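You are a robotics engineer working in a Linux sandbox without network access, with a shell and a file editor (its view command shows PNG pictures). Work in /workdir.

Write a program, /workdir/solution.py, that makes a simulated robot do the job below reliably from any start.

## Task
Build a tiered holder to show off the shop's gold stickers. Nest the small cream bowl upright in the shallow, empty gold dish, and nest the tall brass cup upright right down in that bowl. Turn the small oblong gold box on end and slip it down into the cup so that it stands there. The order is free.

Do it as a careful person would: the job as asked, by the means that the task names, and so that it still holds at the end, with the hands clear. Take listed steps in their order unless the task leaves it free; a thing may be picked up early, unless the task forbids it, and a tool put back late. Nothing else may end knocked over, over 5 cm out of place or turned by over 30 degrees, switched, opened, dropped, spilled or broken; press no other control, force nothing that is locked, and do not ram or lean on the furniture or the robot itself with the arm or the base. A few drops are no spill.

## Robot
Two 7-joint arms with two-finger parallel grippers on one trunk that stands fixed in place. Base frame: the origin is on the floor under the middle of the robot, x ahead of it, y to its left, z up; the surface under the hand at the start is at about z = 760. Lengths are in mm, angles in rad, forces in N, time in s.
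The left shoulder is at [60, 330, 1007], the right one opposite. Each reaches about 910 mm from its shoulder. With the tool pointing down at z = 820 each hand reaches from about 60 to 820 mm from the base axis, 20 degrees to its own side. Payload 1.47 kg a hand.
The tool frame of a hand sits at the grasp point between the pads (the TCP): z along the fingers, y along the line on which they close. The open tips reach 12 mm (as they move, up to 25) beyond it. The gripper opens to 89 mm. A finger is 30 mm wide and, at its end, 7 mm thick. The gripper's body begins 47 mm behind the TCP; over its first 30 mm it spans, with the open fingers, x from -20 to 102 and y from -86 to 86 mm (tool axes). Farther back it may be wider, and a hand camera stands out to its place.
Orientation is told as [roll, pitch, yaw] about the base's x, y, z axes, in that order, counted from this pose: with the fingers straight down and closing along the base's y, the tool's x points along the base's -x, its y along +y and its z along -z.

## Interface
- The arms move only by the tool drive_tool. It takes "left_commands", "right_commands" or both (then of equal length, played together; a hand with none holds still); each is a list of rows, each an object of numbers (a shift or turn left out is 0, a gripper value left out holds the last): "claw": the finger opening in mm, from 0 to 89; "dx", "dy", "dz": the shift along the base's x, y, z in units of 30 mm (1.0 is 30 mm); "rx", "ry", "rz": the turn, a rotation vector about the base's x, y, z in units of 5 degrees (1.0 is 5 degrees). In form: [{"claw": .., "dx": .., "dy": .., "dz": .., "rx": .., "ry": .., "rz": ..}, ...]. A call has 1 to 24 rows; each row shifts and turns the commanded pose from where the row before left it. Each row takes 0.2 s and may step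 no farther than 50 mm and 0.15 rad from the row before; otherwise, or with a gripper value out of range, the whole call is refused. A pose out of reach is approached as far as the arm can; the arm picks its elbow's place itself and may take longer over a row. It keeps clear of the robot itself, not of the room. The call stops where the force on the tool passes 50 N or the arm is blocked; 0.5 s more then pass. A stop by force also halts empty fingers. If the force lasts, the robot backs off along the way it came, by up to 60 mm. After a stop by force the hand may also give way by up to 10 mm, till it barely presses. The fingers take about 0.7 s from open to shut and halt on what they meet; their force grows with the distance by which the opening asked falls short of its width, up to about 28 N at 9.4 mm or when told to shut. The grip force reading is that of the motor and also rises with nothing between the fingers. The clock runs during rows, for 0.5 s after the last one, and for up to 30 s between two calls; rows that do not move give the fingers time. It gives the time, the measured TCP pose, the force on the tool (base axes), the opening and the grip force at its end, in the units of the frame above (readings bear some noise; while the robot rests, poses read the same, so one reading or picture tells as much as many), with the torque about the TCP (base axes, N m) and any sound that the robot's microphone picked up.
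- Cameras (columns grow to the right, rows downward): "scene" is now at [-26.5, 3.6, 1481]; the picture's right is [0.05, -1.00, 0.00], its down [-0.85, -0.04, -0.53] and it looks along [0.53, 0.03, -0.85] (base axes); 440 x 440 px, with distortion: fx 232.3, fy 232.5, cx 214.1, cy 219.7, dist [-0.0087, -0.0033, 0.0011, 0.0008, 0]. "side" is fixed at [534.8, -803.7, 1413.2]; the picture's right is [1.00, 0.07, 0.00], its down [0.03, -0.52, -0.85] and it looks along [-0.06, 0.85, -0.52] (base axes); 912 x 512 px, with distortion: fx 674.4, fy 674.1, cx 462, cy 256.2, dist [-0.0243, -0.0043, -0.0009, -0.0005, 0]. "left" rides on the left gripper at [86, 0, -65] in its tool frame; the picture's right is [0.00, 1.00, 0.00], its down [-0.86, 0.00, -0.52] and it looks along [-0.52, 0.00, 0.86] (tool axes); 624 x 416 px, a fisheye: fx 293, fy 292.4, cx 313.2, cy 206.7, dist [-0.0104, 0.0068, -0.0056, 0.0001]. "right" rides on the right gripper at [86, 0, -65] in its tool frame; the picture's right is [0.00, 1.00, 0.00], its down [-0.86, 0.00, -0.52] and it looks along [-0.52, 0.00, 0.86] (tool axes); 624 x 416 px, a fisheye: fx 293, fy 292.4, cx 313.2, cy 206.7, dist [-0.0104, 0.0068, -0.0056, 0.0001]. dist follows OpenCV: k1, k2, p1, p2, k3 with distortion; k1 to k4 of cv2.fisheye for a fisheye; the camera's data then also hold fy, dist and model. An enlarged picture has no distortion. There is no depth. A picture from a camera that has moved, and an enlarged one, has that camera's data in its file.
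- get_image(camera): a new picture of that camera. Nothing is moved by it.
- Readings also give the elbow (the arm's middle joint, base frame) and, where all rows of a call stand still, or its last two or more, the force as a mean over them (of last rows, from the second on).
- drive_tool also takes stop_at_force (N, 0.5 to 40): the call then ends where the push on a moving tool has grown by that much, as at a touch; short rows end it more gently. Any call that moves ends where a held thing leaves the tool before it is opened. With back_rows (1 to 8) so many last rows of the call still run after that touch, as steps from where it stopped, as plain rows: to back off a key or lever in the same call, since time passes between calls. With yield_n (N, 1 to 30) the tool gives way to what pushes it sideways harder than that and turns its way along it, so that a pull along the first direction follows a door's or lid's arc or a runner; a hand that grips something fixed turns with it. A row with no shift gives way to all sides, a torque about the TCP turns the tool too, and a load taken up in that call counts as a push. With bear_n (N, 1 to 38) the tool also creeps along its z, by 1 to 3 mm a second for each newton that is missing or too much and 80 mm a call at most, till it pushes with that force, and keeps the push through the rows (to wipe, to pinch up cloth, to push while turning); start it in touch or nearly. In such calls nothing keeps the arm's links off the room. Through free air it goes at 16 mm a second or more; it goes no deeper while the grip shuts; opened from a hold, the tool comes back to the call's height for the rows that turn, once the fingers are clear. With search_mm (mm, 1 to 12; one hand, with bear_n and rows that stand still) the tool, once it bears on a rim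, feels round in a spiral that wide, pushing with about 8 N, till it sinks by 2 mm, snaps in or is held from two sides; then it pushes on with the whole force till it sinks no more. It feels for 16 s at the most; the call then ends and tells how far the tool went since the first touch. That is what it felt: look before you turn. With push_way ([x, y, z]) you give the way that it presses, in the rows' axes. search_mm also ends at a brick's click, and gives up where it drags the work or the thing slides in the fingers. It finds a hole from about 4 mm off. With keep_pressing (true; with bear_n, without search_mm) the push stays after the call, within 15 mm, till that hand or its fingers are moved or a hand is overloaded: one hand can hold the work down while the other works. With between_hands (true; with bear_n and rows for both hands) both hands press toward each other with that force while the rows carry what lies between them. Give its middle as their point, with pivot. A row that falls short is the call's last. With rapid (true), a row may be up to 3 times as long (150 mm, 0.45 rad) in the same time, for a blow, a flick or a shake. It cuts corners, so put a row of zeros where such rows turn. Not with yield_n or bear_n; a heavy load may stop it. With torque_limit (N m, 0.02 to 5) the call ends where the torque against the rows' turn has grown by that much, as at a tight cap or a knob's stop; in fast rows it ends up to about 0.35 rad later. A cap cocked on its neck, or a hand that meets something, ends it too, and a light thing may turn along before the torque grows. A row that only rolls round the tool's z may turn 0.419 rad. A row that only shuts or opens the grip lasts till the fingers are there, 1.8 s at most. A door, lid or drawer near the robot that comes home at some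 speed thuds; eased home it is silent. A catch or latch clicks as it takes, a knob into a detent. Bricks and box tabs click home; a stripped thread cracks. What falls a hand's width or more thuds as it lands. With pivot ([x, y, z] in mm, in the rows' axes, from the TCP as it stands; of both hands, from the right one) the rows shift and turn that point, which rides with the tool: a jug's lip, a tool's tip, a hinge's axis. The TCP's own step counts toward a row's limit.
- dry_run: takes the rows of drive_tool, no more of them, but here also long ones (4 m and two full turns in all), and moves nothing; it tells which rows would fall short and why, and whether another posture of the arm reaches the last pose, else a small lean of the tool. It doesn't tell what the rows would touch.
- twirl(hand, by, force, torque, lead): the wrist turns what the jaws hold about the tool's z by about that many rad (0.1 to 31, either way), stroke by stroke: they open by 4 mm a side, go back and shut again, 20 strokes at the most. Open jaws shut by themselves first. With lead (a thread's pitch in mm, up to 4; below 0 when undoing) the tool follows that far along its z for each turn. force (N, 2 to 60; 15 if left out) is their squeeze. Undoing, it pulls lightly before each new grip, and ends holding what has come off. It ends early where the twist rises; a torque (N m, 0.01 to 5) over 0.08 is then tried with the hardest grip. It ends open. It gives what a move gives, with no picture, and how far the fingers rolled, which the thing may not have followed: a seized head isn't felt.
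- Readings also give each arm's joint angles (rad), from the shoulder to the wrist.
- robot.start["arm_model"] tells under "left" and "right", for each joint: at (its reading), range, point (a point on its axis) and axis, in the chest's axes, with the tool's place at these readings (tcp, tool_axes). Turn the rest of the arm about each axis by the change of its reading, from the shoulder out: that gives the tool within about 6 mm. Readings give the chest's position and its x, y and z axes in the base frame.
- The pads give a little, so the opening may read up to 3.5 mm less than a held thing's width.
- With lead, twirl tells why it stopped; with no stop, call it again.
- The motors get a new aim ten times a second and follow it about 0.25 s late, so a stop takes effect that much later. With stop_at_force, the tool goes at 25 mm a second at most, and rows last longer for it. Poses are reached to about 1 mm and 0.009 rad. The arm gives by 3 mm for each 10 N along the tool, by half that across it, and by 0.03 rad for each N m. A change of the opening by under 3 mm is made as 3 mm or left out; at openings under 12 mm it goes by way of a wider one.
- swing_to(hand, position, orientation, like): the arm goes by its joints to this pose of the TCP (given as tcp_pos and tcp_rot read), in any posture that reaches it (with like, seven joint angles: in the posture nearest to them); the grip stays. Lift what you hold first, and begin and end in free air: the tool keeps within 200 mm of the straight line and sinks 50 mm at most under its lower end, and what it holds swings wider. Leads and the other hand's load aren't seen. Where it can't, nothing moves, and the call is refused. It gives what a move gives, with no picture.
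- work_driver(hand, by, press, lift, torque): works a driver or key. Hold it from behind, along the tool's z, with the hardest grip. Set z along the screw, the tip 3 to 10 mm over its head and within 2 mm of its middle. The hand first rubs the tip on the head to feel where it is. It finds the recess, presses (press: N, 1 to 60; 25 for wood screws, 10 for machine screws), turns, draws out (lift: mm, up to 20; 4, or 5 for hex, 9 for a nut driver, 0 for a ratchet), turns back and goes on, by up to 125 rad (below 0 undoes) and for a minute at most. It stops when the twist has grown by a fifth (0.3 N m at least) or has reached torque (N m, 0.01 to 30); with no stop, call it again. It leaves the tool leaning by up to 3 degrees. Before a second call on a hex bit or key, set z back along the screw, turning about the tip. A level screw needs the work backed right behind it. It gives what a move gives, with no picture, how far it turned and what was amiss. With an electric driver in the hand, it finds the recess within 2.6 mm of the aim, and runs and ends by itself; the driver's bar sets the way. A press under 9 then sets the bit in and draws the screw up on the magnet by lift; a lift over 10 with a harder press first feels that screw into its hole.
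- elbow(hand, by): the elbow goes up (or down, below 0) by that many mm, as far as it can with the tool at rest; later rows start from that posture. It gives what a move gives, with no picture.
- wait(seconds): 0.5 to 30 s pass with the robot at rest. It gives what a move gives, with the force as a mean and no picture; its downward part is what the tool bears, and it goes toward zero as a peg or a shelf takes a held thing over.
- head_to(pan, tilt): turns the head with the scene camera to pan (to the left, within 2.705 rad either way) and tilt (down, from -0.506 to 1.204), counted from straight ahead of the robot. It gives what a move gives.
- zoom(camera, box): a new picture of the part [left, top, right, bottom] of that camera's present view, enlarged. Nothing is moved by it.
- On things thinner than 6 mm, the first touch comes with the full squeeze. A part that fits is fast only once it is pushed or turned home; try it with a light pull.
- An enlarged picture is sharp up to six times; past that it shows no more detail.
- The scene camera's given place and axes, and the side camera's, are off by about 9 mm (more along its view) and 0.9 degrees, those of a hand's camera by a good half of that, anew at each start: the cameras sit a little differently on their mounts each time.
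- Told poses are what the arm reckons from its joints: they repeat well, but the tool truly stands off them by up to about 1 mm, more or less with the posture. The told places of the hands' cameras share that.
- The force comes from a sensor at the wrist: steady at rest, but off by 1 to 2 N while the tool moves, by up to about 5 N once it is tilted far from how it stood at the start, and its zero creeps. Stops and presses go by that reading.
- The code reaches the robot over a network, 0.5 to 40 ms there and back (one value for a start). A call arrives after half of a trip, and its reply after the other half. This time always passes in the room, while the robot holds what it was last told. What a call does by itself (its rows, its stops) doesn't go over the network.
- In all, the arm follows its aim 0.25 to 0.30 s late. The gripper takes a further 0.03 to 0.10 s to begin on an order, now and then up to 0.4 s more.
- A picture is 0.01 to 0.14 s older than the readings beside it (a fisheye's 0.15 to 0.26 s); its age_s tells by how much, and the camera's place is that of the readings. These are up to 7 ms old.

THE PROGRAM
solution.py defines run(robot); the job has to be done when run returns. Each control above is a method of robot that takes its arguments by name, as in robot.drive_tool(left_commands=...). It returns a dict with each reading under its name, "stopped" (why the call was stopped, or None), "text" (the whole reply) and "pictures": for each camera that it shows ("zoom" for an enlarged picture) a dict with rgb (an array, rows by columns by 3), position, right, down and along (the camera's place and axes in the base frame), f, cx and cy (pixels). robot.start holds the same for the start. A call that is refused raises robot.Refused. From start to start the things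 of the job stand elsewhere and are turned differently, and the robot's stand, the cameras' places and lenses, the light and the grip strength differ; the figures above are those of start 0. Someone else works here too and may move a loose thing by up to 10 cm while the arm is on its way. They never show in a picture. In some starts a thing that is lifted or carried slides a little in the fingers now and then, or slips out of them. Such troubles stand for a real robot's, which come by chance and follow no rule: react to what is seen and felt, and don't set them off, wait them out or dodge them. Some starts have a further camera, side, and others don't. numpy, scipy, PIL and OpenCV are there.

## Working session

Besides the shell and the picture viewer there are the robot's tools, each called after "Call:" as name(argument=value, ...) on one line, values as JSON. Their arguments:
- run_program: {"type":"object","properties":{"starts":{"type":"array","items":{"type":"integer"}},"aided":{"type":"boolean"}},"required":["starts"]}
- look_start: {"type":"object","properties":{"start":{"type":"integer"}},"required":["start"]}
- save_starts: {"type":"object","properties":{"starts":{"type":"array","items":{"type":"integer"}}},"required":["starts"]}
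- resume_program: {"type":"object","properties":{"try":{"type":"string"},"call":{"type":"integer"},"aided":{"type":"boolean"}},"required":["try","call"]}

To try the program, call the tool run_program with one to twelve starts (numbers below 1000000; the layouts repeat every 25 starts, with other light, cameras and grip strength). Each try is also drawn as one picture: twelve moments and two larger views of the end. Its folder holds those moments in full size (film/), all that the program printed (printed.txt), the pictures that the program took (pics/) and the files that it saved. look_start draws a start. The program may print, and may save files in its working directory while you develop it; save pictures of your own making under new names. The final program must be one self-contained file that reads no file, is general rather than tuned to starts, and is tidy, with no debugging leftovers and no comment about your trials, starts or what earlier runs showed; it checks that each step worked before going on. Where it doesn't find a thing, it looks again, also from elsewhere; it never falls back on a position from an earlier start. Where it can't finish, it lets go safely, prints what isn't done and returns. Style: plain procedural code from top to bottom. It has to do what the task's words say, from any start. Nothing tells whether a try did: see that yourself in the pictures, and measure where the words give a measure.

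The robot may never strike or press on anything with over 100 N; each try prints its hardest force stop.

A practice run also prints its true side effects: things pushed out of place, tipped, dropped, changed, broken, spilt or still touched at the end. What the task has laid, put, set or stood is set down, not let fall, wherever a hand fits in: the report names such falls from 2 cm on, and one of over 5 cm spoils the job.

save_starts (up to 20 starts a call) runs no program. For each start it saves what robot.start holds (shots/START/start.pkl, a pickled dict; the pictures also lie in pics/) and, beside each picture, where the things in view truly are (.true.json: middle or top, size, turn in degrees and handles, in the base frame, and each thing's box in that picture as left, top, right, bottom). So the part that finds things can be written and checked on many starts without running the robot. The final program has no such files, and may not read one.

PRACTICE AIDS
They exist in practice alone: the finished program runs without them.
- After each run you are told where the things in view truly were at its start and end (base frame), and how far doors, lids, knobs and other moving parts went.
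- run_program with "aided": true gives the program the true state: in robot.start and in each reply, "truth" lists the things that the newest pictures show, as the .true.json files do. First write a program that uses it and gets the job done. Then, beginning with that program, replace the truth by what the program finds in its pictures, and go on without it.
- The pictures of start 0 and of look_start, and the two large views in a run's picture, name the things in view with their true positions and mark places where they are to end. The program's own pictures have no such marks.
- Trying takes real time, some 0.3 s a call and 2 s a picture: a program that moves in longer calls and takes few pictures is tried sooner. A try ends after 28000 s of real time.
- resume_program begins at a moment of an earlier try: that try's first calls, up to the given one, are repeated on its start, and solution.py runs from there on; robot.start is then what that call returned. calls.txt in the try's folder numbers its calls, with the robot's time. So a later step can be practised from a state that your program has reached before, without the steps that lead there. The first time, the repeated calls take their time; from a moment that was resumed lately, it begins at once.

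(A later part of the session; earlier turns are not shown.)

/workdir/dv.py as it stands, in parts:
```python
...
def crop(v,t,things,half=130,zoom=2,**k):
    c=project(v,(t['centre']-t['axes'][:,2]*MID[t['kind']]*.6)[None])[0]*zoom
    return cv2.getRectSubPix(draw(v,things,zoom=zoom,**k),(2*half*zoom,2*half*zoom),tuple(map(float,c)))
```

Call:
run_program(starts=[336,337,338,339,340,341,342,343,344,345,346,347])

```text
start 336: the program ran to its end; ended at 330 s after 214 calls; force stops 0; side effects: none; picture: runs/027_start336/film.png
truly, at the start (base frame, mm): small bowl middle [332.0, -197.0, 784.0], turned -142.0 degrees; coin dish top [356.0, 57.0, 762.0], turned -91.0 degrees; brass cup middle [303.0, 250.0, 810.0], turned 128.0 degrees; bead bowl top [332.0, -197.0, 765.0], turned -142.0 degrees; gold sticker box middle [817.0, 33.0, 775.0], turned -92.0 degrees; brass cup top [303.0, 250.0, 764.0], turned 128.0 degrees; sticker pack middle [496.0, 195.0, 817.0], turned -90.0 degrees; sticker pack middle [524.0, 200.0, 819.0], turned -90.0 degrees; sticker pack middle [538.0, 205.0, 821.0], turned -90.0 degrees; sticker pack middle [552.0, 213.0, 817.0], turned -90.0 degrees; sticker pack middle [566.0, 198.0, 817.0], turned -90.0 degrees; sticker pack middle [582.0, 182.0, 825.0], turned -90.0 degrees; sticker pack middle [595.0, 195.0, 819.0], turned -90.0 degrees; sticker pack middle [609.0, 184.0, 822.0], turned -90.0 degrees; clear tray middle [552.0, 198.0, 785.0], turned -90.0 degrees; wooden rubber stamp middle [490.0, -150.0, 799.0], turned -90.0 degrees
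truly, at the end (base frame, mm): small bowl middle [356.0, 57.0, 788.0], turned -139.0 degrees; coin dish top [356.0, 57.0, 762.0], turned -91.0 degrees; brass cup middle [356.0, 57.0, 831.0], turned 124.0 degrees; bead bowl top [356.0, 57.0, 769.0], turned -139.0 degrees; gold sticker box middle [357.0, 59.0, 835.0], turned -32.0 degrees; brass cup top [356.0, 57.0, 785.0], turned 124.0 degrees; wrapping cloth middle [339.0, -631.0, 760.0], its own corners [[183.0, -472.0, 761.0], [181.0, -775.0, 761.0], [485.0, -783.0, 761.0], [487.0, -481.0, 761.0]], 100% lying open; polishing block middle [400.0, 800.0, 786.0], turned -90.0 degrees; box lid middle [265.0, 885.0, 857.0], turned -87.0 degrees; eraser middle [485.0, 725.0, 766.0], turned -20.0 degrees; postal scale tare button middle [529.0, -705.0, 779.0], slid to -0.0 (shut 0.0, open 2.0); backing card middle [540.0, -410.0, 761.0], turned -92.0 degrees; gift box middle [265.0, 885.0, 808.0], turned -87.0 degrees; card drawer middle [380.0, 683.0, 659.0], slid to 0.0 (shut 0.0, open 300.0)
truly, parts that move: stamp frame slides from 0 (shut) to 14 (open) mm: -0 at the start, -0 to -0 on the way, -0 at the end; wrapping drawer slides from 0 (shut) to 300 (open) mm: 0 at the start, 0 to 0 on the way, 0 at the end; card drawer slides from 0 (shut) to 300 (open) mm: 0 at the start, 0 to 0 on the way, 0 at the end; postal scale tare button slides from 0 (shut) to 2 (open) mm: -0 at the start, -0 to -0 on the way, -0 at the end; tape drawer slides from 0 (shut) to 300 (open) mm: 0 at the start, 0 to 0 on the way, 0 at the end
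While working on the cup: the cup is no longer where it was
The bowl stands in the dish.
The cup stands in the bowl.
The box stands in the cup.

start 337: the program ran to its end; ended at 333 s after 216 calls; force stops 0; side effects: none; picture: runs/027_start337/film.png
truly, at the start (base frame, mm): small bowl middle [246.0, -73.0, 784.0], turned -67.0 degrees; coin dish top [394.0, 21.0, 762.0], turned -94.0 degrees; brass cup middle [387.0, 252.0, 810.0], turned 114.0 degrees; bead bowl top [246.0, -73.0, 765.0], turned -67.0 degrees; gold sticker box middle [817.0, 33.0, 775.0], turned -92.0 degrees; brass cup top [387.0, 252.0, 764.0], turned 114.0 degrees; wooden rubber stamp middle [490.0, -150.0, 799.0], turned -90.0 degrees; coin dish middle [394.0, 21.0, 769.0], turned -94.0 degrees; kraft card middle [500.0, -20.0, 760.0], turned -93.0 degrees; sticker pack middle [496.0, 195.0, 817.0], turned -90.0 degrees; sticker pack middle [524.0, 200.0, 819.0], turned -90.0 degrees; sticker pack middle [538.0, 205.0, 821.0], turned -90.0 degrees; sticker pack middle [552.0, 213.0, 817.0], turned -90.0 degrees; sticker pack middle [566.0, 198.0, 817.0], turned -90.0 degrees; sticker pack middle [582.0, 182.0, 825.0], turned -90.0 degrees; ink pad middle [540.0, -280.0, 768.0], turned -90.0 degrees
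truly, at the end (base frame, mm): small bowl middle [395.0, 21.0, 788.0], turned -69.0 degrees; coin dish top [394.0, 21.0, 762.0], turned -94.0 degrees; brass cup middle [394.0, 21.0, 831.0], turned 114.0 degrees; bead bowl top [395.0, 21.0, 769.0], turned -69.0 degrees; gold sticker box middle [395.0, 22.0, 835.0], turned -12.0 degrees; brass cup top [395.0, 20.0, 785.0], turned 114.0 degrees; wrapping cloth middle [339.0, -631.0, 760.0], its own corners [[183.0, -472.0, 761.0], [181.0, -775.0, 761.0], [485.0, -783.0, 761.0], [487.0, -481.0, 761.0]], 100% lying open; polishing block middle [400.0, 800.0, 786.0], turned -90.0 degrees; box lid middle [265.0, 885.0, 857.0], turned -87.0 degrees; eraser middle [485.0, 725.0, 766.0], turned -20.0 degrees; postal scale tare button middle [529.0, -705.0, 779.0], slid to -0.0 (shut 0.0, open 2.0); backing card middle [540.0, -410.0, 761.0], turned -92.0 degrees; gift box middle [265.0, 885.0, 808.0], turned -87.0 degrees; card drawer middle [380.0, 683.0, 659.0], slid to 0.0 (shut 0.0, open 300.0)
truly, parts that move: stamp frame slides from 0 (shut) to 14 (open) mm: -0 at the start, -0 to -0 on the way, -0 at the end; wrapping drawer slides from 0 (shut) to 300 (open) mm: 0 at the start, 0 to 0 on the way, 0 at the end; postal scale tare button slides from 0 (shut) to 2 (open) mm: -0 at the start, -0 to -0 on the way, -0 at the end; card drawer slides from 0 (shut) to 300 (open) mm: 0 at the start, 0 to 0 on the way, 0 at the end; tape drawer slides from 0 (shut) to 300 (open) mm: 0 at the start, 0 to 0 on the way, 0 at the end
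While working on the bowl: the fingers missed the bowl
The bowl stands in the dish.
The cup stands in the bowl.
The box stands in the cup.

start 338: the program ran to its end; ended at 333 s after 212 calls; force stops 0; side effects: none; picture: runs/027_start338/film.png
truly, at the start (base frame, mm): small bowl middle [363.0, -215.0, 784.0], turned 171.0 degrees; coin dish top [389.0, 60.0, 762.0], turned -79.0 degrees; brass cup middle [225.0, 98.0, 810.0], turned 88.0 degrees; bead bowl top [363.0, -215.0, 765.0], turned 171.0 degrees; gold sticker box middle [817.0, 83.0, 775.0], turned -92.0 degrees; brass cup top [225.0, 98.0, 764.0], turned 88.0 degrees; sticker pack middle [496.0, 245.0, 817.0], turned -90.0 degrees; sticker pack middle [524.0, 250.0, 819.0], turned -90.0 degrees; sticker pack middle [538.0, 255.0, 821.0], turned -90.0 degrees; coin dish middle [389.0, 60.0, 769.0], turned -79.0 degrees; sticker pack middle [552.0, 263.0, 817.0], turned -90.0 degrees; sticker pack middle [582.0, 232.0, 825.0], turned -90.0 degrees; sticker pack middle [566.0, 248.0, 817.0], turned -90.0 degrees; wooden rubber stamp middle [490.0, -100.0, 799.0], turned -90.0 degrees; sticker pack middle [595.0, 245.0, 819.0], turned -90.0 degrees; sticker pack middle [609.0, 234.0, 822.0], turned -90.0 degrees
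truly, at the end (base frame, mm): small bowl middle [388.0, 62.0, 788.0], turned -149.0 degrees; coin dish top [389.0, 60.0, 762.0], turned -79.0 degrees; brass cup middle [388.0, 62.0, 831.0], turned 84.0 degrees; bead bowl top [388.0, 62.0, 769.0], turned -149.0 degrees; gold sticker box middle [389.0, 63.0, 835.0], turned -13.0 degrees; brass cup top [387.0, 62.0, 785.0], turned 84.0 degrees; wrapping cloth middle [339.0, -581.0, 760.0], its own corners [[183.0, -422.0, 761.0], [181.0, -725.0, 761.0], [485.0, -733.0, 761.0], [487.0, -431.0, 761.0]], 100% lying open; postal scale tare button middle [529.0, -655.0, 779.0], slid to -0.0 (shut 0.0, open 2.0); eraser middle [485.0, 775.0, 766.0], turned -20.0 degrees; backing card middle [540.0, -360.0, 761.0], turned -92.0 degrees; polishing block middle [400.0, 850.0, 786.0], turned -90.0 degrees; sticker pack middle [496.0, 245.0, 817.0], turned -90.0 degrees; postal scale middle [615.0, -600.0, 769.0], turned -90.0 degrees; box lid middle [265.0, 935.0, 857.0], turned -87.0 degrees
truly, parts that move: stamp frame slides from 0 (shut) to 14 (open) mm: -0 at the start, -0 to -0 on the way, -0 at the end; wrapping drawer slides from 0 (shut) to 300 (open) mm: 0 at the start, 0 to 0 on the way, 0 at the end; postal scale tare button slides from 0 (shut) to 2 (open) mm: -0 at the start, -0 to -0 on the way, -0 at the end; tape drawer slides from 0 (shut) to 300 (open) mm: 0 at the start, 0 to 0 on the way, 0 at the end
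While working on the cup: the cup is no longer where it was
The bowl stands in the dish.
The cup stands in the bowl.
The box stands in the cup.

start 339: the program ran to its end; ended at 303 s after 190 calls; force stops 0; side effects: none; picture: runs/027_start339/film.png
truly, at the start (base frame, mm): small bowl middle [308.0, -237.0, 784.0], turned -123.0 degrees; coin dish top [378.0, 53.0, 762.0], turned -120.0 degrees; brass cup middle [284.0, 210.0, 810.0], turned 39.0 degrees; bead bowl top [308.0, -237.0, 765.0], turned -123.0 degrees; gold sticker box middle [817.0, 83.0, 775.0], turned -92.0 degrees; brass cup top [284.0, 210.0, 764.0], turned 39.0 degrees; sticker pack middle [496.0, 245.0, 817.0], turned -90.0 degrees; sticker pack middle [524.0, 250.0, 819.0], turned -90.0 degrees; sticker pack middle [538.0, 255.0, 821.0], turned -90.0 degrees; sticker pack middle [552.0, 263.0, 817.0], turned -90.0 degrees; sticker pack middle [566.0, 248.0, 817.0], turned -90.0 degrees; sticker pack middle [582.0, 232.0, 825.0], turned -90.0 degrees; sticker pack middle [595.0, 245.0, 819.0], turned -90.0 degrees; sticker pack middle [609.0, 234.0, 822.0], turned -90.0 degrees; clear tray middle [552.0, 248.0, 785.0], turned -90.0 degrees; coin dish middle [378.0, 53.0, 769.0], turned -120.0 degrees
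truly, at the end (base frame, mm): small bowl middle [378.0, 54.0, 788.0], turned -120.0 degrees; coin dish top [378.0, 53.0, 762.0], turned -120.0 degrees; brass cup middle [378.0, 54.0, 831.0], turned 41.0 degrees; bead bowl top [378.0, 54.0, 769.0], turned -120.0 degrees; gold sticker box middle [377.0, 54.0, 835.0], turned -12.0 degrees; brass cup top [379.0, 54.0, 785.0], turned 41.0 degrees; wrapping cloth middle [339.0, -581.0, 760.0], its own corners [[183.0, -422.0, 761.0], [181.0, -725.0, 761.0], [485.0, -733.0, 761.0], [487.0, -431.0, 761.0]], 100% lying open; postal scale tare button middle [529.0, -655.0, 779.0], slid to -0.0 (shut 0.0, open 2.0); eraser middle [485.0, 775.0, 766.0], turned -20.0 degrees; polishing block middle [400.0, 850.0, 786.0], turned -90.0 degrees; backing card middle [540.0, -360.0, 761.0], turned -92.0 degrees; sticker pack middle [496.0, 245.0, 817.0], turned -90.0 degrees; postal scale middle [615.0, -600.0, 769.0], turned -90.0 degrees; box lid middle [265.0, 935.0, 857.0], turned -87.0 degrees; sticker pack middle [524.0, 250.0, 819.0], turned -90.0 degrees
truly, parts that move: stamp frame slides from 0 (shut) to 14 (open) mm: -0 at the start, -0 to -0 on the way, -0 at the end; wrapping drawer slides from 0 (shut) to 300 (open) mm: 0 at the start, 0 to 0 on the way, 0 at the end; postal scale tare button slides from 0 (shut) to 2 (open) mm: -0 at the start, -0 to -0 on the way, -0 at the end; tape drawer slides from 0 (shut) to 300 (open) mm: 0 at the start, 0 to 0 on the way, 0 at the end
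The bowl stands in the dish.
The cup stands in the bowl.
The box stands in the cup.

start 340: the program ran to its end; ended at 321 s after 210 calls; force stops 0; side effects: none; picture: runs/027_start340/film.png
truly, at the start (base frame, mm): small bowl middle [257.0, -197.0, 784.0], turned -52.0 degrees; coin dish top [340.0, 41.0, 762.0], turned -40.0 degrees; brass cup middle [266.0, 192.0, 810.0], turned -140.0 degrees; bead bowl top [257.0, -197.0, 765.0], turned -52.0 degrees; gold sticker box middle [817.0, 33.0, 775.0], turned -92.0 degrees; brass cup top [266.0, 192.0, 764.0], turned -140.0 degrees; sticker pack middle [496.0, 195.0, 817.0], turned -90.0 degrees; sticker pack middle [524.0, 200.0, 819.0], turned -90.0 degrees; sticker pack middle [538.0, 205.0, 821.0], turned -90.0 degrees; sticker pack middle [552.0, 213.0, 817.0], turned -90.0 degrees; sticker pack middle [566.0, 198.0, 817.0], turned -90.0 degrees; sticker pack middle [582.0, 182.0, 825.0], turned -90.0 degrees; sticker pack middle [595.0, 195.0, 819.0], turned -90.0 degrees; sticker pack middle [609.0, 184.0, 822.0], turned -90.0 degrees; clear tray middle [552.0, 198.0, 785.0], turned -90.0 degrees; wooden rubber stamp middle [490.0, -150.0, 799.0], turned -90.0 degrees
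truly, at the end (base frame, mm): small bowl middle [341.0, 41.0, 788.0], turned -54.0 degrees; coin dish top [340.0, 41.0, 762.0], turned -40.0 degrees; brass cup middle [341.0, 41.0, 831.0], turned -139.0 degrees; bead bowl top [341.0, 41.0, 769.0], turned -54.0 degrees; gold sticker box middle [340.0, 41.0, 835.0], turned -33.0 degrees; brass cup top [342.0, 41.0, 785.0], turned -139.0 degrees; wrapping cloth middle [339.0, -631.0, 760.0], its own corners [[183.0, -472.0, 761.0], [181.0, -775.0, 761.0], [485.0, -783.0, 761.0], [487.0, -481.0, 761.0]], 100% lying open; polishing block middle [400.0, 800.0, 786.0], turned -90.0 degrees; box lid middle [265.0, 885.0, 857.0], turned -87.0 degrees; eraser middle [485.0, 725.0, 766.0], turned -20.0 degrees; postal scale tare button middle [529.0, -705.0, 779.0], slid to -0.0 (shut 0.0, open 2.0); backing card middle [540.0, -410.0, 761.0], turned -92.0 degrees; gift box middle [265.0, 885.0, 808.0], turned -87.0 degrees; card drawer middle [380.0, 683.0, 659.0], slid to 0.0 (shut 0.0, open 300.0)
truly, parts that move: stamp frame slides from 0 (shut) to 14 (open) mm: -0 at the start, -0 to -0 on the way, -0 at the end; wrapping drawer slides from 0 (shut) to 300 (open) mm: 0 at the start, 0 to 0 on the way, 0 at the end; postal scale tare button slides from 0 (shut) to 2 (open) mm: -0 at the start, -0 to -0 on the way, -0 at the end; tape drawer slides from 0 (shut) to 300 (open) mm: 0 at the start, 0 to 0 on the way, 0 at the end; card drawer slides from 0 (shut) to 300 (open) mm: 0 at the start, 0 to 0 on the way, 0 at the end
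While working on the bowl: stopped in row 5 (right hand): the held thing left the tool; the commanded pose is now the measured one
The bowl stands in the dish.
The cup stands in the bowl.
The box stands in the cup.

start 341: the program ran to its end; ended at 409 s after 255 calls; force stops 0; side effects: none; picture: runs/027_start341/film.png
truly, at the start (base frame, mm): small bowl middle [243.0, 15.0, 784.0], turned -176.0 degrees; coin dish top [326.0, 166.0, 762.0], turned -69.0 degrees; brass cup middle [305.0, 366.0, 810.0], turned 119.0 degrees; bead bowl top [243.0, 15.0, 765.0], turned -176.0 degrees; gold sticker box middle [817.0, 83.0, 775.0], turned -92.0 degrees; brass cup top [305.0, 366.0, 764.0], turned 119.0 degrees; sticker pack middle [496.0, 245.0, 817.0], turned -90.0 degrees; sticker pack middle [524.0, 250.0, 819.0], turned -90.0 degrees; sticker pack middle [538.0, 255.0, 821.0], turned -90.0 degrees; wooden rubber stamp middle [490.0, -100.0, 799.0], turned -90.0 degrees; sticker pack middle [552.0, 263.0, 817.0], turned -90.0 degrees; sticker pack middle [566.0, 248.0, 817.0], turned -90.0 degrees; sticker pack middle [582.0, 232.0, 825.0], turned -90.0 degrees; kraft card middle [500.0, 30.0, 760.0], turned -93.0 degrees; sticker pack middle [595.0, 245.0, 819.0], turned -90.0 degrees; sticker pack middle [609.0, 234.0, 822.0], turned -90.0 degrees
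truly, at the end (base frame, mm): small bowl middle [326.0, 167.0, 788.0], turned 165.0 degrees; coin dish top [326.0, 166.0, 762.0], turned -69.0 degrees; brass cup middle [325.0, 167.0, 831.0], turned 120.0 degrees; bead bowl top [326.0, 167.0, 769.0], turned 165.0 degrees; gold sticker box middle [318.0, 170.0, 835.0], turned 138.0 degrees; brass cup top [327.0, 167.0, 785.0], turned 120.0 degrees; wrapping cloth middle [339.0, -581.0, 760.0], its own corners [[183.0, -422.0, 761.0], [181.0, -725.0, 761.0], [485.0, -733.0, 761.0], [487.0, -431.0, 761.0]], 100% lying open; postal scale tare button middle [529.0, -655.0, 779.0], slid to -0.0 (shut 0.0, open 2.0); eraser middle [485.0, 775.0, 766.0], turned -20.0 degrees; polishing block middle [400.0, 850.0, 786.0], turned -90.0 degrees; backing card middle [540.0, -360.0, 761.0], turned -92.0 degrees; sticker pack middle [496.0, 245.0, 817.0], turned -90.0 degrees; box lid middle [265.0, 935.0, 857.0], turned -87.0 degrees; postal scale middle [615.0, -600.0, 769.0], turned -90.0 degrees
truly, parts that move: stamp frame slides from 0 (shut) to 14 (open) mm: -0 at the start, -0 to -0 on the way, -0 at the end; wrapping drawer slides from 0 (shut) to 300 (open) mm: 0 at the start, 0 to 0 on the way, 0 at the end; postal scale tare button slides from 0 (shut) to 2 (open) mm: -0 at the start, -0 to -0 on the way, -0 at the end; tape drawer slides from 0 (shut) to 300 (open) mm: 0 at the start, 0 to 0 on the way, 0 at the end
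While working on the cup: the cup is no longer where it was
While working on the box: stopped in row 21 (left hand): the held thing left the tool; the commanded pose is now the measured one
While working on the box: stopped in row 3 (left hand): the held thing left the tool; the commanded pose is now the measured one
While working on the box: the arm fell short
While making safe: the arm fell short
The bowl stands in the dish.
The cup stands in the bowl.
The box stands in the cup.

start 342: the program ran to its end; ended at 309 s after 191 calls; force stops 0; side effects: none; picture: runs/027_start342/film.png
truly, at the start (base frame, mm): small bowl middle [383.0, -115.0, 784.0], turned -88.0 degrees; coin dish top [327.0, 119.0, 762.0], turned 134.0 degrees; brass cup middle [369.0, 361.0, 810.0], turned 73.0 degrees; bead bowl top [383.0, -115.0, 765.0], turned -88.0 degrees; gold sticker box middle [817.0, 83.0, 775.0], turned -92.0 degrees; brass cup top [369.0, 361.0, 764.0], turned 73.0 degrees; wooden rubber stamp middle [490.0, -100.0, 799.0], turned -90.0 degrees; kraft card middle [500.0, 30.0, 760.0], turned -93.0 degrees; ink pad middle [540.0, -230.0, 768.0], turned -90.0 degrees; sticker pack middle [496.0, 245.0, 817.0], turned -90.0 degrees; sticker pack middle [524.0, 250.0, 819.0], turned -90.0 degrees; greeting card box middle [699.0, -48.0, 793.0], turned -90.0 degrees; sticker pack middle [538.0, 255.0, 821.0], turned -90.0 degrees; sticker pack middle [552.0, 263.0, 817.0], turned -90.0 degrees; greeting card box middle [699.0, -48.0, 771.0], turned -90.0 degrees; coin dish middle [327.0, 119.0, 769.0], turned 134.0 degrees
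truly, at the end (base frame, mm): small bowl middle [327.0, 120.0, 788.0], turned -86.0 degrees; coin dish top [327.0, 119.0, 762.0], turned 134.0 degrees; brass cup middle [326.0, 120.0, 831.0], turned 75.0 degrees; bead bowl top [327.0, 120.0, 769.0], turned -86.0 degrees; gold sticker box middle [325.0, 120.0, 835.0], turned -32.0 degrees; brass cup top [327.0, 121.0, 785.0], turned 75.0 degrees; wrapping cloth middle [339.0, -581.0, 760.0], its own corners [[183.0, -422.0, 761.0], [181.0, -725.0, 761.0], [485.0, -733.0, 761.0], [487.0, -431.0, 761.0]], 100% lying open; postal scale tare button middle [529.0, -655.0, 779.0], slid to -0.0 (shut 0.0, open 2.0); eraser middle [485.0, 775.0, 766.0], turned -20.0 degrees; backing card middle [540.0, -360.0, 761.0], turned -92.0 degrees; polishing block middle [400.0, 850.0, 786.0], turned -90.0 degrees; sticker pack middle [496.0, 245.0, 817.0], turned -90.0 degrees; postal scale middle [615.0, -600.0, 769.0], turned -90.0 degrees; box lid middle [265.0, 935.0, 857.0], turned -87.0 degrees; sticker pack middle [524.0, 250.0, 819.0], turned -90.0 degrees
truly, parts that move: stamp frame slides from 0 (shut) to 14 (open) mm: -0 at the start, -0 to -0 on the way, -0 at the end; wrapping drawer slides from 0 (shut) to 300 (open) mm: 0 at the start, 0 to 0 on the way, 0 at the end; postal scale tare button slides from 0 (shut) to 2 (open) mm: -0 at the start, -0 to -0 on the way, -0 at the end; tape drawer slides from 0 (shut) to 300 (open) mm: 0 at the start, 0 to 0 on the way, 0 at the end
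The bowl stands in the dish.
The cup stands in the bowl.
The box stands in the cup.

start 343: the program ran to its end; ended at 342 s after 215 calls; force stops 0; side effects: none; picture: runs/027_start343/film.png
truly, at the start (base frame, mm): small bowl middle [335.0, -151.0, 784.0], turned 180.0 degrees; coin dish top [262.0, 84.0, 762.0], turned -49.0 degrees; brass cup middle [379.0, 261.0, 810.0], turned 46.0 degrees; bead bowl top [335.0, -151.0, 765.0], turned 180.0 degrees; gold sticker box middle [817.0, 83.0, 775.0], turned -92.0 degrees; brass cup top [379.0, 261.0, 764.0], turned 46.0 degrees; wooden rubber stamp middle [490.0, -100.0, 799.0], turned -90.0 degrees; kraft card middle [500.0, 30.0, 760.0], turned -93.0 degrees; sticker pack middle [496.0, 245.0, 817.0], turned -90.0 degrees; ink pad middle [540.0, -230.0, 768.0], turned -90.0 degrees; sticker pack middle [524.0, 250.0, 819.0], turned -90.0 degrees; coin dish middle [262.0, 84.0, 769.0], turned -49.0 degrees; sticker pack middle [538.0, 255.0, 821.0], turned -90.0 degrees; sticker pack middle [552.0, 263.0, 817.0], turned -90.0 degrees; sticker pack middle [566.0, 248.0, 817.0], turned -90.0 degrees; sticker pack middle [582.0, 232.0, 825.0], turned -90.0 degrees
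truly, at the end (base frame, mm): small bowl middle [262.0, 85.0, 788.0], turned -179.0 degrees; coin dish top [262.0, 84.0, 762.0], turned -49.0 degrees; brass cup middle [262.0, 85.0, 831.0], turned 44.0 degrees; bead bowl top [262.0, 85.0, 769.0], turned -179.0 degrees; gold sticker box middle [262.0, 86.0, 835.0], turned -153.0 degrees; brass cup top [262.0, 85.0, 785.0], turned 44.0 degrees; wrapping cloth middle [339.0, -581.0, 760.0], its own corners [[183.0, -422.0, 761.0], [181.0, -725.0, 761.0], [485.0, -733.0, 761.0], [487.0, -431.0, 761.0]], 100% lying open; postal scale tare button middle [529.0, -655.0, 779.0], slid to -0.0 (shut 0.0, open 2.0); eraser middle [485.0, 775.0, 766.0], turned -20.0 degrees; polishing block middle [400.0, 850.0, 786.0], turned -90.0 degrees; backing card middle [540.0, -360.0, 761.0], turned -92.0 degrees; sticker pack middle [496.0, 245.0, 817.0], turned -90.0 degrees; postal scale middle [615.0, -600.0, 769.0], turned -90.0 degrees; box lid middle [265.0, 935.0, 857.0], turned -87.0 degrees
truly, parts that move: stamp frame slides from 0 (shut) to 14 (open) mm: -0 at the start, -0 to -0 on the way, -0 at the end; wrapping drawer slides from 0 (shut) to 300 (open) mm: 0 at the start, 0 to 0 on the way, 0 at the end; postal scale tare button slides from 0 (shut) to 2 (open) mm: -0 at the start, -0 to -0 on the way, -0 at the end; tape drawer slides from 0 (shut) to 300 (open) mm: 0 at the start, 0 to 0 on the way, 0 at the end
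While working on the cup: the cup is no longer where it was
The bowl stands in the dish.
The cup stands in the bowl.
The box stands in the cup.

start 344: the program ran to its end; ended at 333 s after 214 calls; force stops 0; side effects: none; picture: runs/027_start344/film.png
truly, at the start (base frame, mm): small bowl middle [299.0, -153.0, 784.0], turned -99.0 degrees; coin dish top [324.0, 6.0, 762.0], turned -156.0 degrees; brass cup middle [316.0, 244.0, 810.0], turned -174.0 degrees; bead bowl top [299.0, -153.0, 765.0], turned -99.0 degrees; gold sticker box middle [817.0, 33.0, 775.0], turned -92.0 degrees; brass cup top [316.0, 244.0, 764.0], turned -174.0 degrees; sticker pack middle [496.0, 195.0, 817.0], turned -90.0 degrees; sticker pack middle [524.0, 200.0, 819.0], turned -90.0 degrees; sticker pack middle [538.0, 205.0, 821.0], turned -90.0 degrees; wooden rubber stamp middle [490.0, -150.0, 799.0], turned -90.0 degrees; sticker pack middle [552.0, 213.0, 817.0], turned -90.0 degrees; sticker pack middle [566.0, 198.0, 817.0], turned -90.0 degrees; sticker pack middle [582.0, 182.0, 825.0], turned -90.0 degrees; coin dish middle [324.0, 6.0, 769.0], turned -156.0 degrees; sticker pack middle [595.0, 195.0, 819.0], turned -90.0 degrees; sticker pack middle [609.0, 184.0, 822.0], turned -90.0 degrees
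truly, at the end (base frame, mm): small bowl middle [324.0, 6.0, 788.0], turned -54.0 degrees; coin dish top [324.0, 6.0, 762.0], turned -156.0 degrees; brass cup middle [324.0, 6.0, 831.0], turned -174.0 degrees; bead bowl top [324.0, 6.0, 769.0], turned -54.0 degrees; gold sticker box middle [323.0, 7.0, 835.0], turned -11.0 degrees; brass cup top [325.0, 5.0, 785.0], turned -174.0 degrees; wrapping cloth middle [339.0, -631.0, 760.0], its own corners [[183.0, -472.0, 761.0], [181.0, -775.0, 761.0], [485.0, -783.0, 761.0], [487.0, -481.0, 761.0]], 100% lying open; polishing block middle [400.0, 800.0, 786.0], turned -90.0 degrees; box lid middle [265.0, 885.0, 857.0], turned -87.0 degrees; eraser middle [485.0, 725.0, 766.0], turned -20.0 degrees; postal scale tare button middle [529.0, -705.0, 779.0], slid to -0.0 (shut 0.0, open 2.0); backing card middle [540.0, -410.0, 761.0], turned -92.0 degrees; gift box middle [265.0, 885.0, 808.0], turned -87.0 degrees; card drawer middle [380.0, 683.0, 659.0], slid to 0.0 (shut 0.0, open 300.0)
truly, parts that move: card drawer slides from 0 (shut) to 300 (open) mm: 0 at the start, 0 to 0 on the way, 0 at the end; stamp frame slides from 0 (shut) to 14 (open) mm: -0 at the start, -0 to -0 on the way, -0 at the end; wrapping drawer slides from 0 (shut) to 300 (open) mm: 0 at the start, 0 to 0 on the way, 0 at the end; postal scale tare button slides from 0 (shut) to 2 (open) mm: -0 at the start, -0 to -0 on the way, -0 at the end; tape drawer slides from 0 (shut) to 300 (open) mm: 0 at the start, 0 to 0 on the way, 0 at the end
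While working on the bowl: the hand met something on its way to the bowl
The bowl stands in the dish.
The cup stands in the bowl.
The box stands in the cup.

start 345: the program ran to its end; ended at 291 s after 190 calls; force stops 0; side effects: none; picture: runs/027_start345/film.png
truly, at the start (base frame, mm): small bowl middle [307.0, -281.0, 784.0], turned -146.0 degrees; coin dish top [336.0, -70.0, 762.0], turned -136.0 degrees; brass cup middle [294.0, 182.0, 810.0], turned 3.0 degrees; bead bowl top [307.0, -281.0, 765.0], turned -146.0 degrees; gold sticker box middle [817.0, -17.0, 775.0], turned -92.0 degrees; brass cup top [294.0, 182.0, 764.0], turned 3.0 degrees; sticker pack middle [496.0, 145.0, 817.0], turned -90.0 degrees; sticker pack middle [524.0, 150.0, 819.0], turned -90.0 degrees; sticker pack middle [538.0, 155.0, 821.0], turned -90.0 degrees; wooden rubber stamp middle [490.0, -200.0, 799.0], turned -90.0 degrees; coin dish middle [336.0, -70.0, 769.0], turned -136.0 degrees; sticker pack middle [552.0, 163.0, 817.0], turned -90.0 degrees; sticker pack middle [566.0, 148.0, 817.0], turned -90.0 degrees; sticker pack middle [582.0, 132.0, 825.0], turned -90.0 degrees; sticker pack middle [595.0, 145.0, 819.0], turned -90.0 degrees; sticker pack middle [609.0, 134.0, 822.0], turned -90.0 degrees
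truly, at the end (base frame, mm): small bowl middle [339.0, -69.0, 788.0], turned -147.0 degrees; coin dish top [336.0, -70.0, 762.0], turned -136.0 degrees; brass cup middle [339.0, -69.0, 831.0], turned 4.0 degrees; bead bowl top [339.0, -69.0, 769.0], turned -147.0 degrees; gold sticker box middle [337.0, -68.0, 835.0], turned -32.0 degrees; brass cup top [339.0, -69.0, 785.0], turned 4.0 degrees; wrapping cloth middle [339.0, -681.0, 760.0], its own corners [[183.0, -522.0, 761.0], [181.0, -825.0, 761.0], [485.0, -833.0, 761.0], [487.0, -531.0, 761.0]], 100% lying open; box lid middle [265.0, 835.0, 857.0], turned -87.0 degrees; polishing block middle [400.0, 750.0, 786.0], turned -90.0 degrees; eraser middle [485.0, 675.0, 766.0], turned -20.0 degrees; gift box middle [265.0, 835.0, 808.0], turned -87.0 degrees; backing card middle [540.0, -460.0, 761.0], turned -92.0 degrees; card drawer middle [380.0, 633.0, 659.0], slid to 0.0 (shut 0.0, open 300.0); polish tin lid middle [400.0, 845.0, 783.0], turned -90.0 degrees; postal scale tare button middle [529.0, -755.0, 779.0], slid to -0.0 (shut 0.0, open 2.0); ink pad middle [540.0, -330.0, 768.0], turned -90.0 degrees
truly, parts that move: wrapping drawer slides from 0 (shut) to 300 (open) mm: 0 at the start, 0 to 0 on the way, 0 at the end; postal scale tare button slides from 0 (shut) to 2 (open) mm: -0 at the start, -0 to -0 on the way, -0 at the end; tape drawer slides from 0 (shut) to 300 (open) mm: 0 at the start, 0 to 0 on the way, 0 at the end; card drawer slides from 0 (shut) to 300 (open) mm: 0 at the start, 0 to 0 on the way, 0 at the end
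The bowl stands in the dish.
The cup stands in the bowl.
The box stands in the cup.

start 346: the program ran to its end; ended at 336 s after 214 calls; force stops 0; side effects: none; picture: runs/027_start346/film.png
truly, at the start (base frame, mm): small bowl middle [249.0, -136.0, 784.0], turned -19.0 degrees; coin dish top [267.0, 82.0, 762.0], turned -102.0 degrees; brass cup middle [287.0, 225.0, 810.0], turned -45.0 degrees; bead bowl top [249.0, -136.0, 765.0], turned -19.0 degrees; gold sticker box middle [817.0, 83.0, 775.0], turned -92.0 degrees; brass cup top [287.0, 225.0, 764.0], turned -45.0 degrees; sticker pack middle [538.0, 255.0, 821.0], turned -90.0 degrees; sticker pack middle [524.0, 250.0, 819.0], turned -90.0 degrees; sticker pack middle [552.0, 263.0, 817.0], turned -90.0 degrees; sticker pack middle [496.0, 245.0, 817.0], turned -90.0 degrees; sticker pack middle [566.0, 248.0, 817.0], turned -90.0 degrees; sticker pack middle [582.0, 232.0, 825.0], turned -90.0 degrees; sticker pack middle [595.0, 245.0, 819.0], turned -90.0 degrees; sticker pack middle [609.0, 234.0, 822.0], turned -90.0 degrees; clear tray middle [552.0, 248.0, 785.0], turned -90.0 degrees; clear lid middle [742.0, 277.0, 810.0], turned -91.0 degrees
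truly, at the end (base frame, mm): small bowl middle [267.0, 82.0, 788.0], turned -58.0 degrees; coin dish top [267.0, 82.0, 762.0], turned -102.0 degrees; brass cup middle [267.0, 82.0, 831.0], turned -43.0 degrees; bead bowl top [267.0, 82.0, 769.0], turned -58.0 degrees; gold sticker box middle [267.0, 83.0, 835.0], turned -172.0 degrees; brass cup top [268.0, 82.0, 785.0], turned -43.0 degrees; wrapping cloth middle [339.0, -581.0, 760.0], its own corners [[183.0, -422.0, 761.0], [181.0, -725.0, 761.0], [485.0, -733.0, 761.0], [487.0, -431.0, 761.0]], 100% lying open; postal scale tare button middle [529.0, -655.0, 779.0], slid to -0.0 (shut 0.0, open 2.0); eraser middle [485.0, 775.0, 766.0], turned -20.0 degrees; backing card middle [540.0, -360.0, 761.0], turned -92.0 degrees; polishing block middle [400.0, 850.0, 786.0], turned -90.0 degrees; sticker pack middle [496.0, 245.0, 817.0], turned -90.0 degrees; postal scale middle [615.0, -600.0, 769.0], turned -90.0 degrees; box lid middle [265.0, 935.0, 857.0], turned -87.0 degrees; sticker pack middle [524.0, 250.0, 819.0], turned -90.0 degrees
truly, parts that move: stamp frame slides from 0 (shut) to 14 (open) mm: -0 at the start, -0 to -0 on the way, -0 at the end; wrapping drawer slides from 0 (shut) to 300 (open) mm: 0 at the start, 0 to 0 on the way, 0 at the end; postal scale tare button slides from 0 (shut) to 2 (open) mm: -0 at the start, -0 to -0 on the way, -0 at the end; tape drawer slides from 0 (shut) to 300 (open) mm: 0 at the start, 0 to 0 on the way, 0 at the end
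While working on the bowl: the bowl is no longer where it was
The bowl stands in the dish.
The cup stands in the bowl.
The box stands in the cup.

start 347: the program ran to its end; ended at 380 s after 246 calls; force stops 0; side effects: none; picture: runs/027_start347/film.png
truly, at the start (base frame, mm): small bowl middle [357.0, -142.0, 784.0], turned 85.0 degrees; coin dish top [347.0, 58.0, 762.0], turned -135.0 degrees; brass cup middle [351.0, 229.0, 810.0], turned 131.0 degrees; bead bowl top [357.0, -142.0, 765.0], turned 85.0 degrees; gold sticker box middle [817.0, 83.0, 775.0], turned -92.0 degrees; brass cup top [351.0, 229.0, 764.0], turned 131.0 degrees; wooden rubber stamp middle [490.0, -100.0, 799.0], turned -90.0 degrees; ink pad middle [540.0, -230.0, 768.0], turned -90.0 degrees; sticker pack middle [496.0, 245.0, 817.0], turned -90.0 degrees; sticker pack middle [524.0, 250.0, 819.0], turned -90.0 degrees; kraft card middle [500.0, 30.0, 760.0], turned -93.0 degrees; sticker pack middle [538.0, 255.0, 821.0], turned -90.0 degrees; coin dish middle [347.0, 58.0, 769.0], turned -135.0 degrees; backing card middle [540.0, -360.0, 761.0], turned -92.0 degrees; sticker pack middle [552.0, 263.0, 817.0], turned -90.0 degrees; sticker pack middle [582.0, 232.0, 825.0], turned -90.0 degrees
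truly, at the end (base frame, mm): small bowl middle [348.0, 59.0, 788.0], turned 85.0 degrees; coin dish top [347.0, 58.0, 762.0], turned -135.0 degrees; brass cup middle [347.0, 60.0, 831.0], turned 132.0 degrees; bead bowl top [348.0, 59.0, 769.0], turned 85.0 degrees; gold sticker box middle [343.0, 63.0, 835.0], turned -32.0 degrees; brass cup top [349.0, 59.0, 785.0], turned 132.0 degrees; wrapping cloth middle [339.0, -581.0, 760.0], its own corners [[183.0, -422.0, 761.0], [181.0, -725.0, 761.0], [485.0, -733.0, 761.0], [487.0, -431.0, 761.0]], 100% lying open; postal scale tare button middle [529.0, -655.0, 779.0], slid to -0.0 (shut 0.0, open 2.0); eraser middle [485.0, 775.0, 766.0], turned -20.0 degrees; polishing block middle [400.0, 850.0, 786.0], turned -90.0 degrees; backing card middle [540.0, -360.0, 761.0], turned -92.0 degrees; sticker pack middle [496.0, 245.0, 817.0], turned -90.0 degrees; postal scale middle [615.0, -600.0, 769.0], turned -90.0 degrees; box lid middle [265.0, 935.0, 857.0], turned -87.0 degrees
truly, parts that move: stamp frame slides from 0 (shut) to 14 (open) mm: -0 at the start, -0 to -0 on the way, -0 at the end; wrapping drawer slides from 0 (shut) to 300 (open) mm: 0 at the start, 0 to 0 on the way, 0 at the end; postal scale tare button slides from 0 (shut) to 2 (open) mm: -0 at the start, -0 to -0 on the way, -0 at the end; tape drawer slides from 0 (shut) to 300 (open) mm: 0 at the start, 0 to 0 on the way, 0 at the end
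While working on the cup: the cup is no longer where it was
While working on the box: stopped in row 9 (left hand): the held thing left the tool; the commanded pose is now the measured one
The bowl stands in the dish.
The cup stands in the bowl.
The box stands in the cup.
```

```bash
cd /workdir && cmp solution.py final_027.py && echo same && wc -l solution.py && grep -n -i -E "open\(|pickle|imwrite|imread|truth|debug|trial|start [0-9]" solution.py; ls -d runs/027_*; ls runs/027_start341; for d in runs/027_*; do echo "== $d"; cat $d/printed.txt; done
```

```text
same
1161 solution.py
runs/027_start336
runs/027_start337
runs/027_start338
runs/027_start339
runs/027_start340
runs/027_start341
runs/027_start342
runs/027_start343
runs/027_start344
runs/027_start345
runs/027_start346
runs/027_start347
calls.txt
film
film.png
pics
printed.txt
solution.py
== runs/027_start336
While working on the cup: the cup is no longer where it was
The bowl stands in the dish.
The cup stands in the bowl.
The box stands in the cup.
== runs/027_start337
While working on the bowl: the fingers missed the bowl
The bowl stands in the dish.
The cup stands in the bowl.
The box stands in the cup.
== runs/027_start338
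While working on the cup: the cup is no longer where it was
The bowl stands in the dish.
The cup stands in the bowl.
The box stands in the cup.
== runs/027_start339
The bowl stands in the dish.
The cup stands in the bowl.
The box stands in the cup.
== runs/027_start340
While working on the bowl: stopped in row 5 (right hand): the held thing left the tool; the commanded pose is now the measured one
The bowl stands in the dish.
The cup stands in the bowl.
The box stands in the cup.
== runs/027_start341
While working on the cup: the cup is no longer where it was
While working on the box: stopped in row 21 (left hand): the held thing left the tool; the commanded pose is now the measured one
While working on the box: stopped in row 3 (left hand): the held thing left the tool; the commanded pose is now the measured one
While working on the box: the arm fell short
While making safe: the arm fell short
The bowl stands in the dish.
The cup stands in the bowl.
The box stands in the cup.
== runs/027_start342
The bowl stands in the dish.
The cup stands in the bowl.
The box stands in the cup.
== runs/027_start343
While working on the cup: the cup is no longer where it was
The bowl stands in the dish.
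The cup stands in the bowl.
The box stands in the cup.
== runs/027_start344
While working on the bowl: the hand met something on its way to the bowl
The bowl stands in the dish.
The cup stands in the bowl.
The box stands in the cup.
== runs/027_start345
The bowl stands in the dish.
The cup stands in the bowl.
The box stands in the cup.
== runs/027_start346
While working on the bowl: the bowl is no longer where it was
The bowl stands in the dish.
The cup stands in the bowl.
The box stands in the cup.
== runs/027_start347
While working on the cup: the cup is no longer where it was
While working on the box: stopped in row 9 (left hand): the held thing left the tool; the commanded pose is now the measured one
The bowl stands in the dish.
The cup stands in the bowl.
The box stands in the cup.
```

View /workdir/runs/027_start341/film.png

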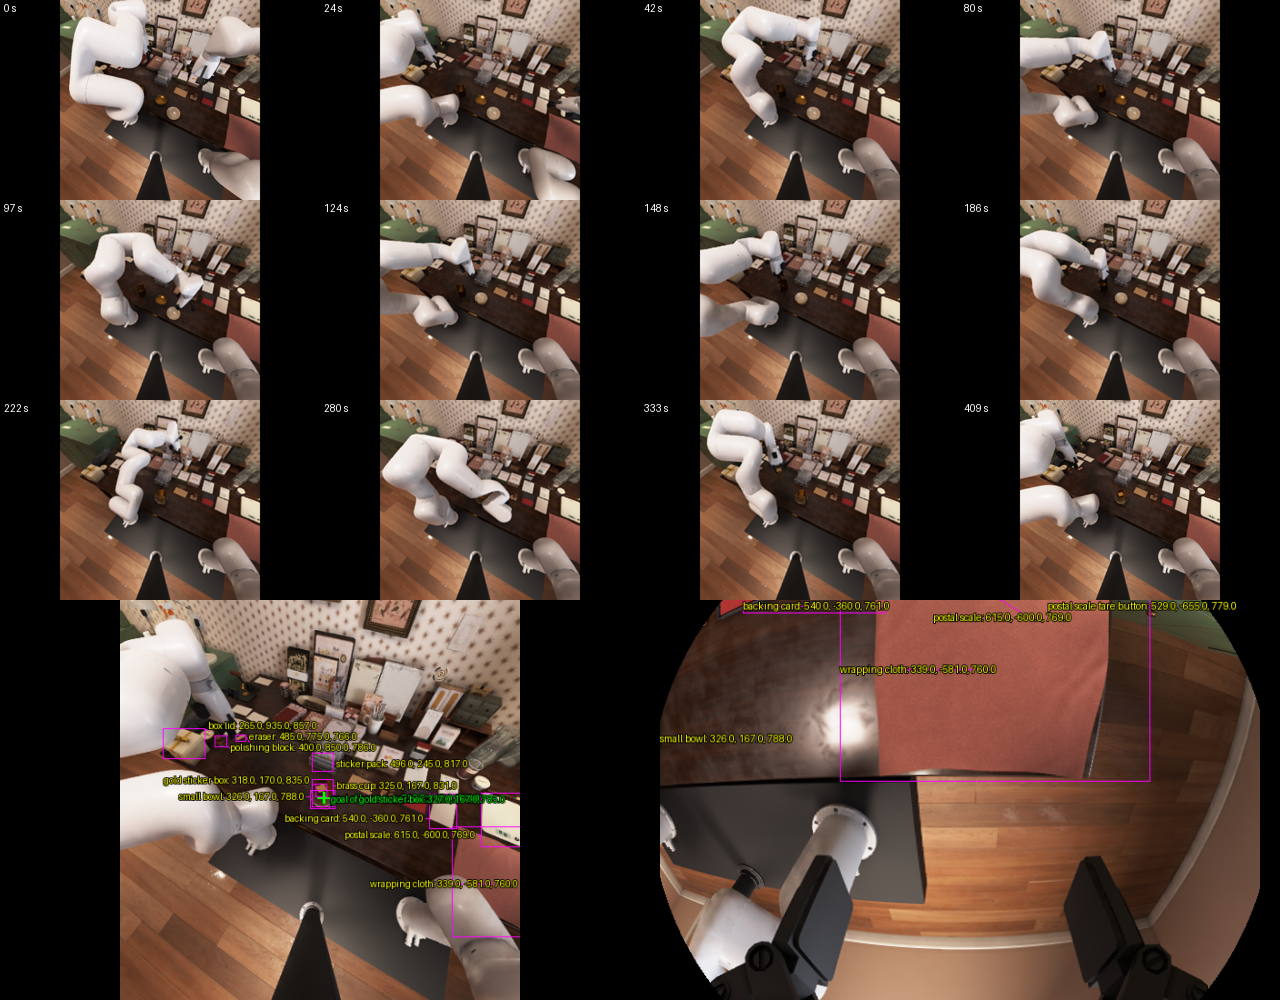

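```bash
cd /workdir && ls runs/027_start341/pics | grep png | tail -14; tail -22 runs/027_start341/calls.txt | cut -c1-170; for s in 336 337 338 339 340 341 342 343 344 345 346 347; do echo -n "$s: "; ls runs/027_start$s/pics | grep png | tail -4 | tr '\n' ' '; echo; done
```

```text
186_left.png
197_left.png
200_left.png
206_left.png
220_left.png
223_left.png
230_left.png
246_left.png
257_left.png
260_left.png
266_left.png
276_left.png
288_left.png
291_left.png
234 374.3 s drive_tool
235 375.6 s drive_tool
236 378.0 s drive_tool
237 379.7 s drive_tool
238 380.8 s wait
239 380.8 s get_image
240 386.8 s drive_tool
241 392.6 s drive_tool
242 393.9 s drive_tool
243 394.9 s drive_tool
244 395.9 s drive_tool
245 397.2 s drive_tool
246 398.4 s drive_tool
247 399.7 s swing_to
248 400.5 s drive_tool
249 401.5 s wait
250 401.6 s get_image
251 403.3 s drive_tool
252 404.3 s wait
253 404.4 s get_image
254 407.1 s drive_tool
255 409.2 s swing_to
336: 221_left.png 231_left.png 242_left.png 245_left.png 
337: 224_left.png 234_left.png 245_left.png 248_left.png 
338: 221_left.png 230_left.png 241_left.png 245_left.png 
339: 195_left.png 205_left.png 216_left.png 219_left.png 
340: 216_left.png 226_left.png 237_left.png 240_left.png 
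341: 266_left.png 276_left.png 288_left.png 291_left.png 
342: 196_left.png 206_left.png 217_left.png 220_left.png 
343: 223_left.png 233_left.png 244_left.png 247_left.png 
344: 222_left.png 232_left.png 243_left.png 246_left.png 
345: 196_left.png 206_left.png 217_left.png 220_left.png 
346: 221_left.png 231_left.png 242_left.png 245_left.png 
347: 255_left.png 264_left.png 276_left.png 279_left.png 
```

```bash
cd /workdir && python3 - <<'E'
import glob
from PIL import Image, ImageDraw
W,H=300,240
sheet=Image.new('RGB',(W*4,H*3))
for i,s in enumerate(range(336,348)):
    f=sorted(glob.glob(f'runs/027_start{s}/pics/*.png'))[-1]
    im=Image.open(f).convert('RGB').crop((187,90,437,290)).resize((W,H),Image.LANCZOS)
    ImageDraw.Draw(im).text((4,4),str(s),fill=(255,255,0))
    sheet.paste(im,((i%4)*W,(i//4)*H))
sheet.save('end_sheet_027.png')
E
```

```text
(no output)
```

View /workdir/end_sheet_027.png

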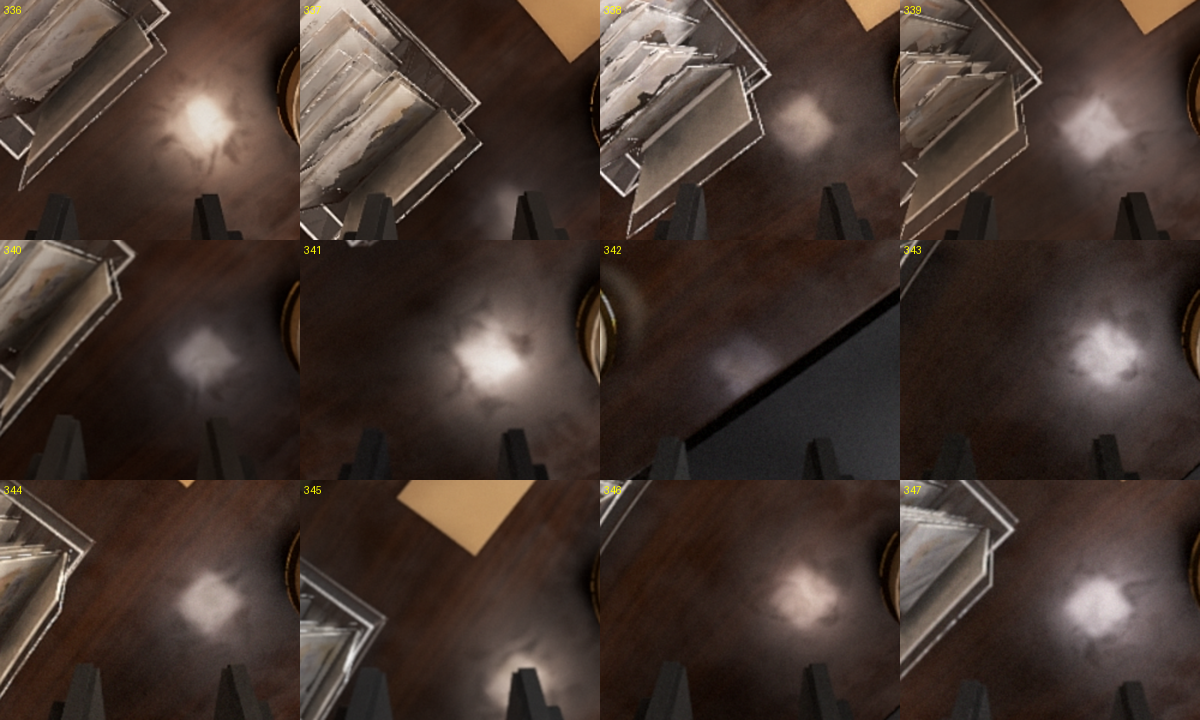

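```bash
cd /workdir && python3 - <<'E'
import glob
from PIL import Image, ImageDraw
W,H=300,300
sheet=Image.new('RGB',(W*4,H*3))
for i,s in enumerate(range(336,348)):
    f=sorted(glob.glob(f'runs/027_start{s}/pics/*.png'))[-1]
    box=(20,70,220,270) if s==342 else (404,70,604,270)
    im=Image.open(f).convert('RGB').crop(box).resize((W,H),Image.LANCZOS)
    ImageDraw.Draw(im).text((4,4),str(s),fill=(255,255,0))
    sheet.paste(im,((i%4)*W,(i//4)*H))
sheet.save('end_sheet_027b.png')
E
```

```text
(no output)
```

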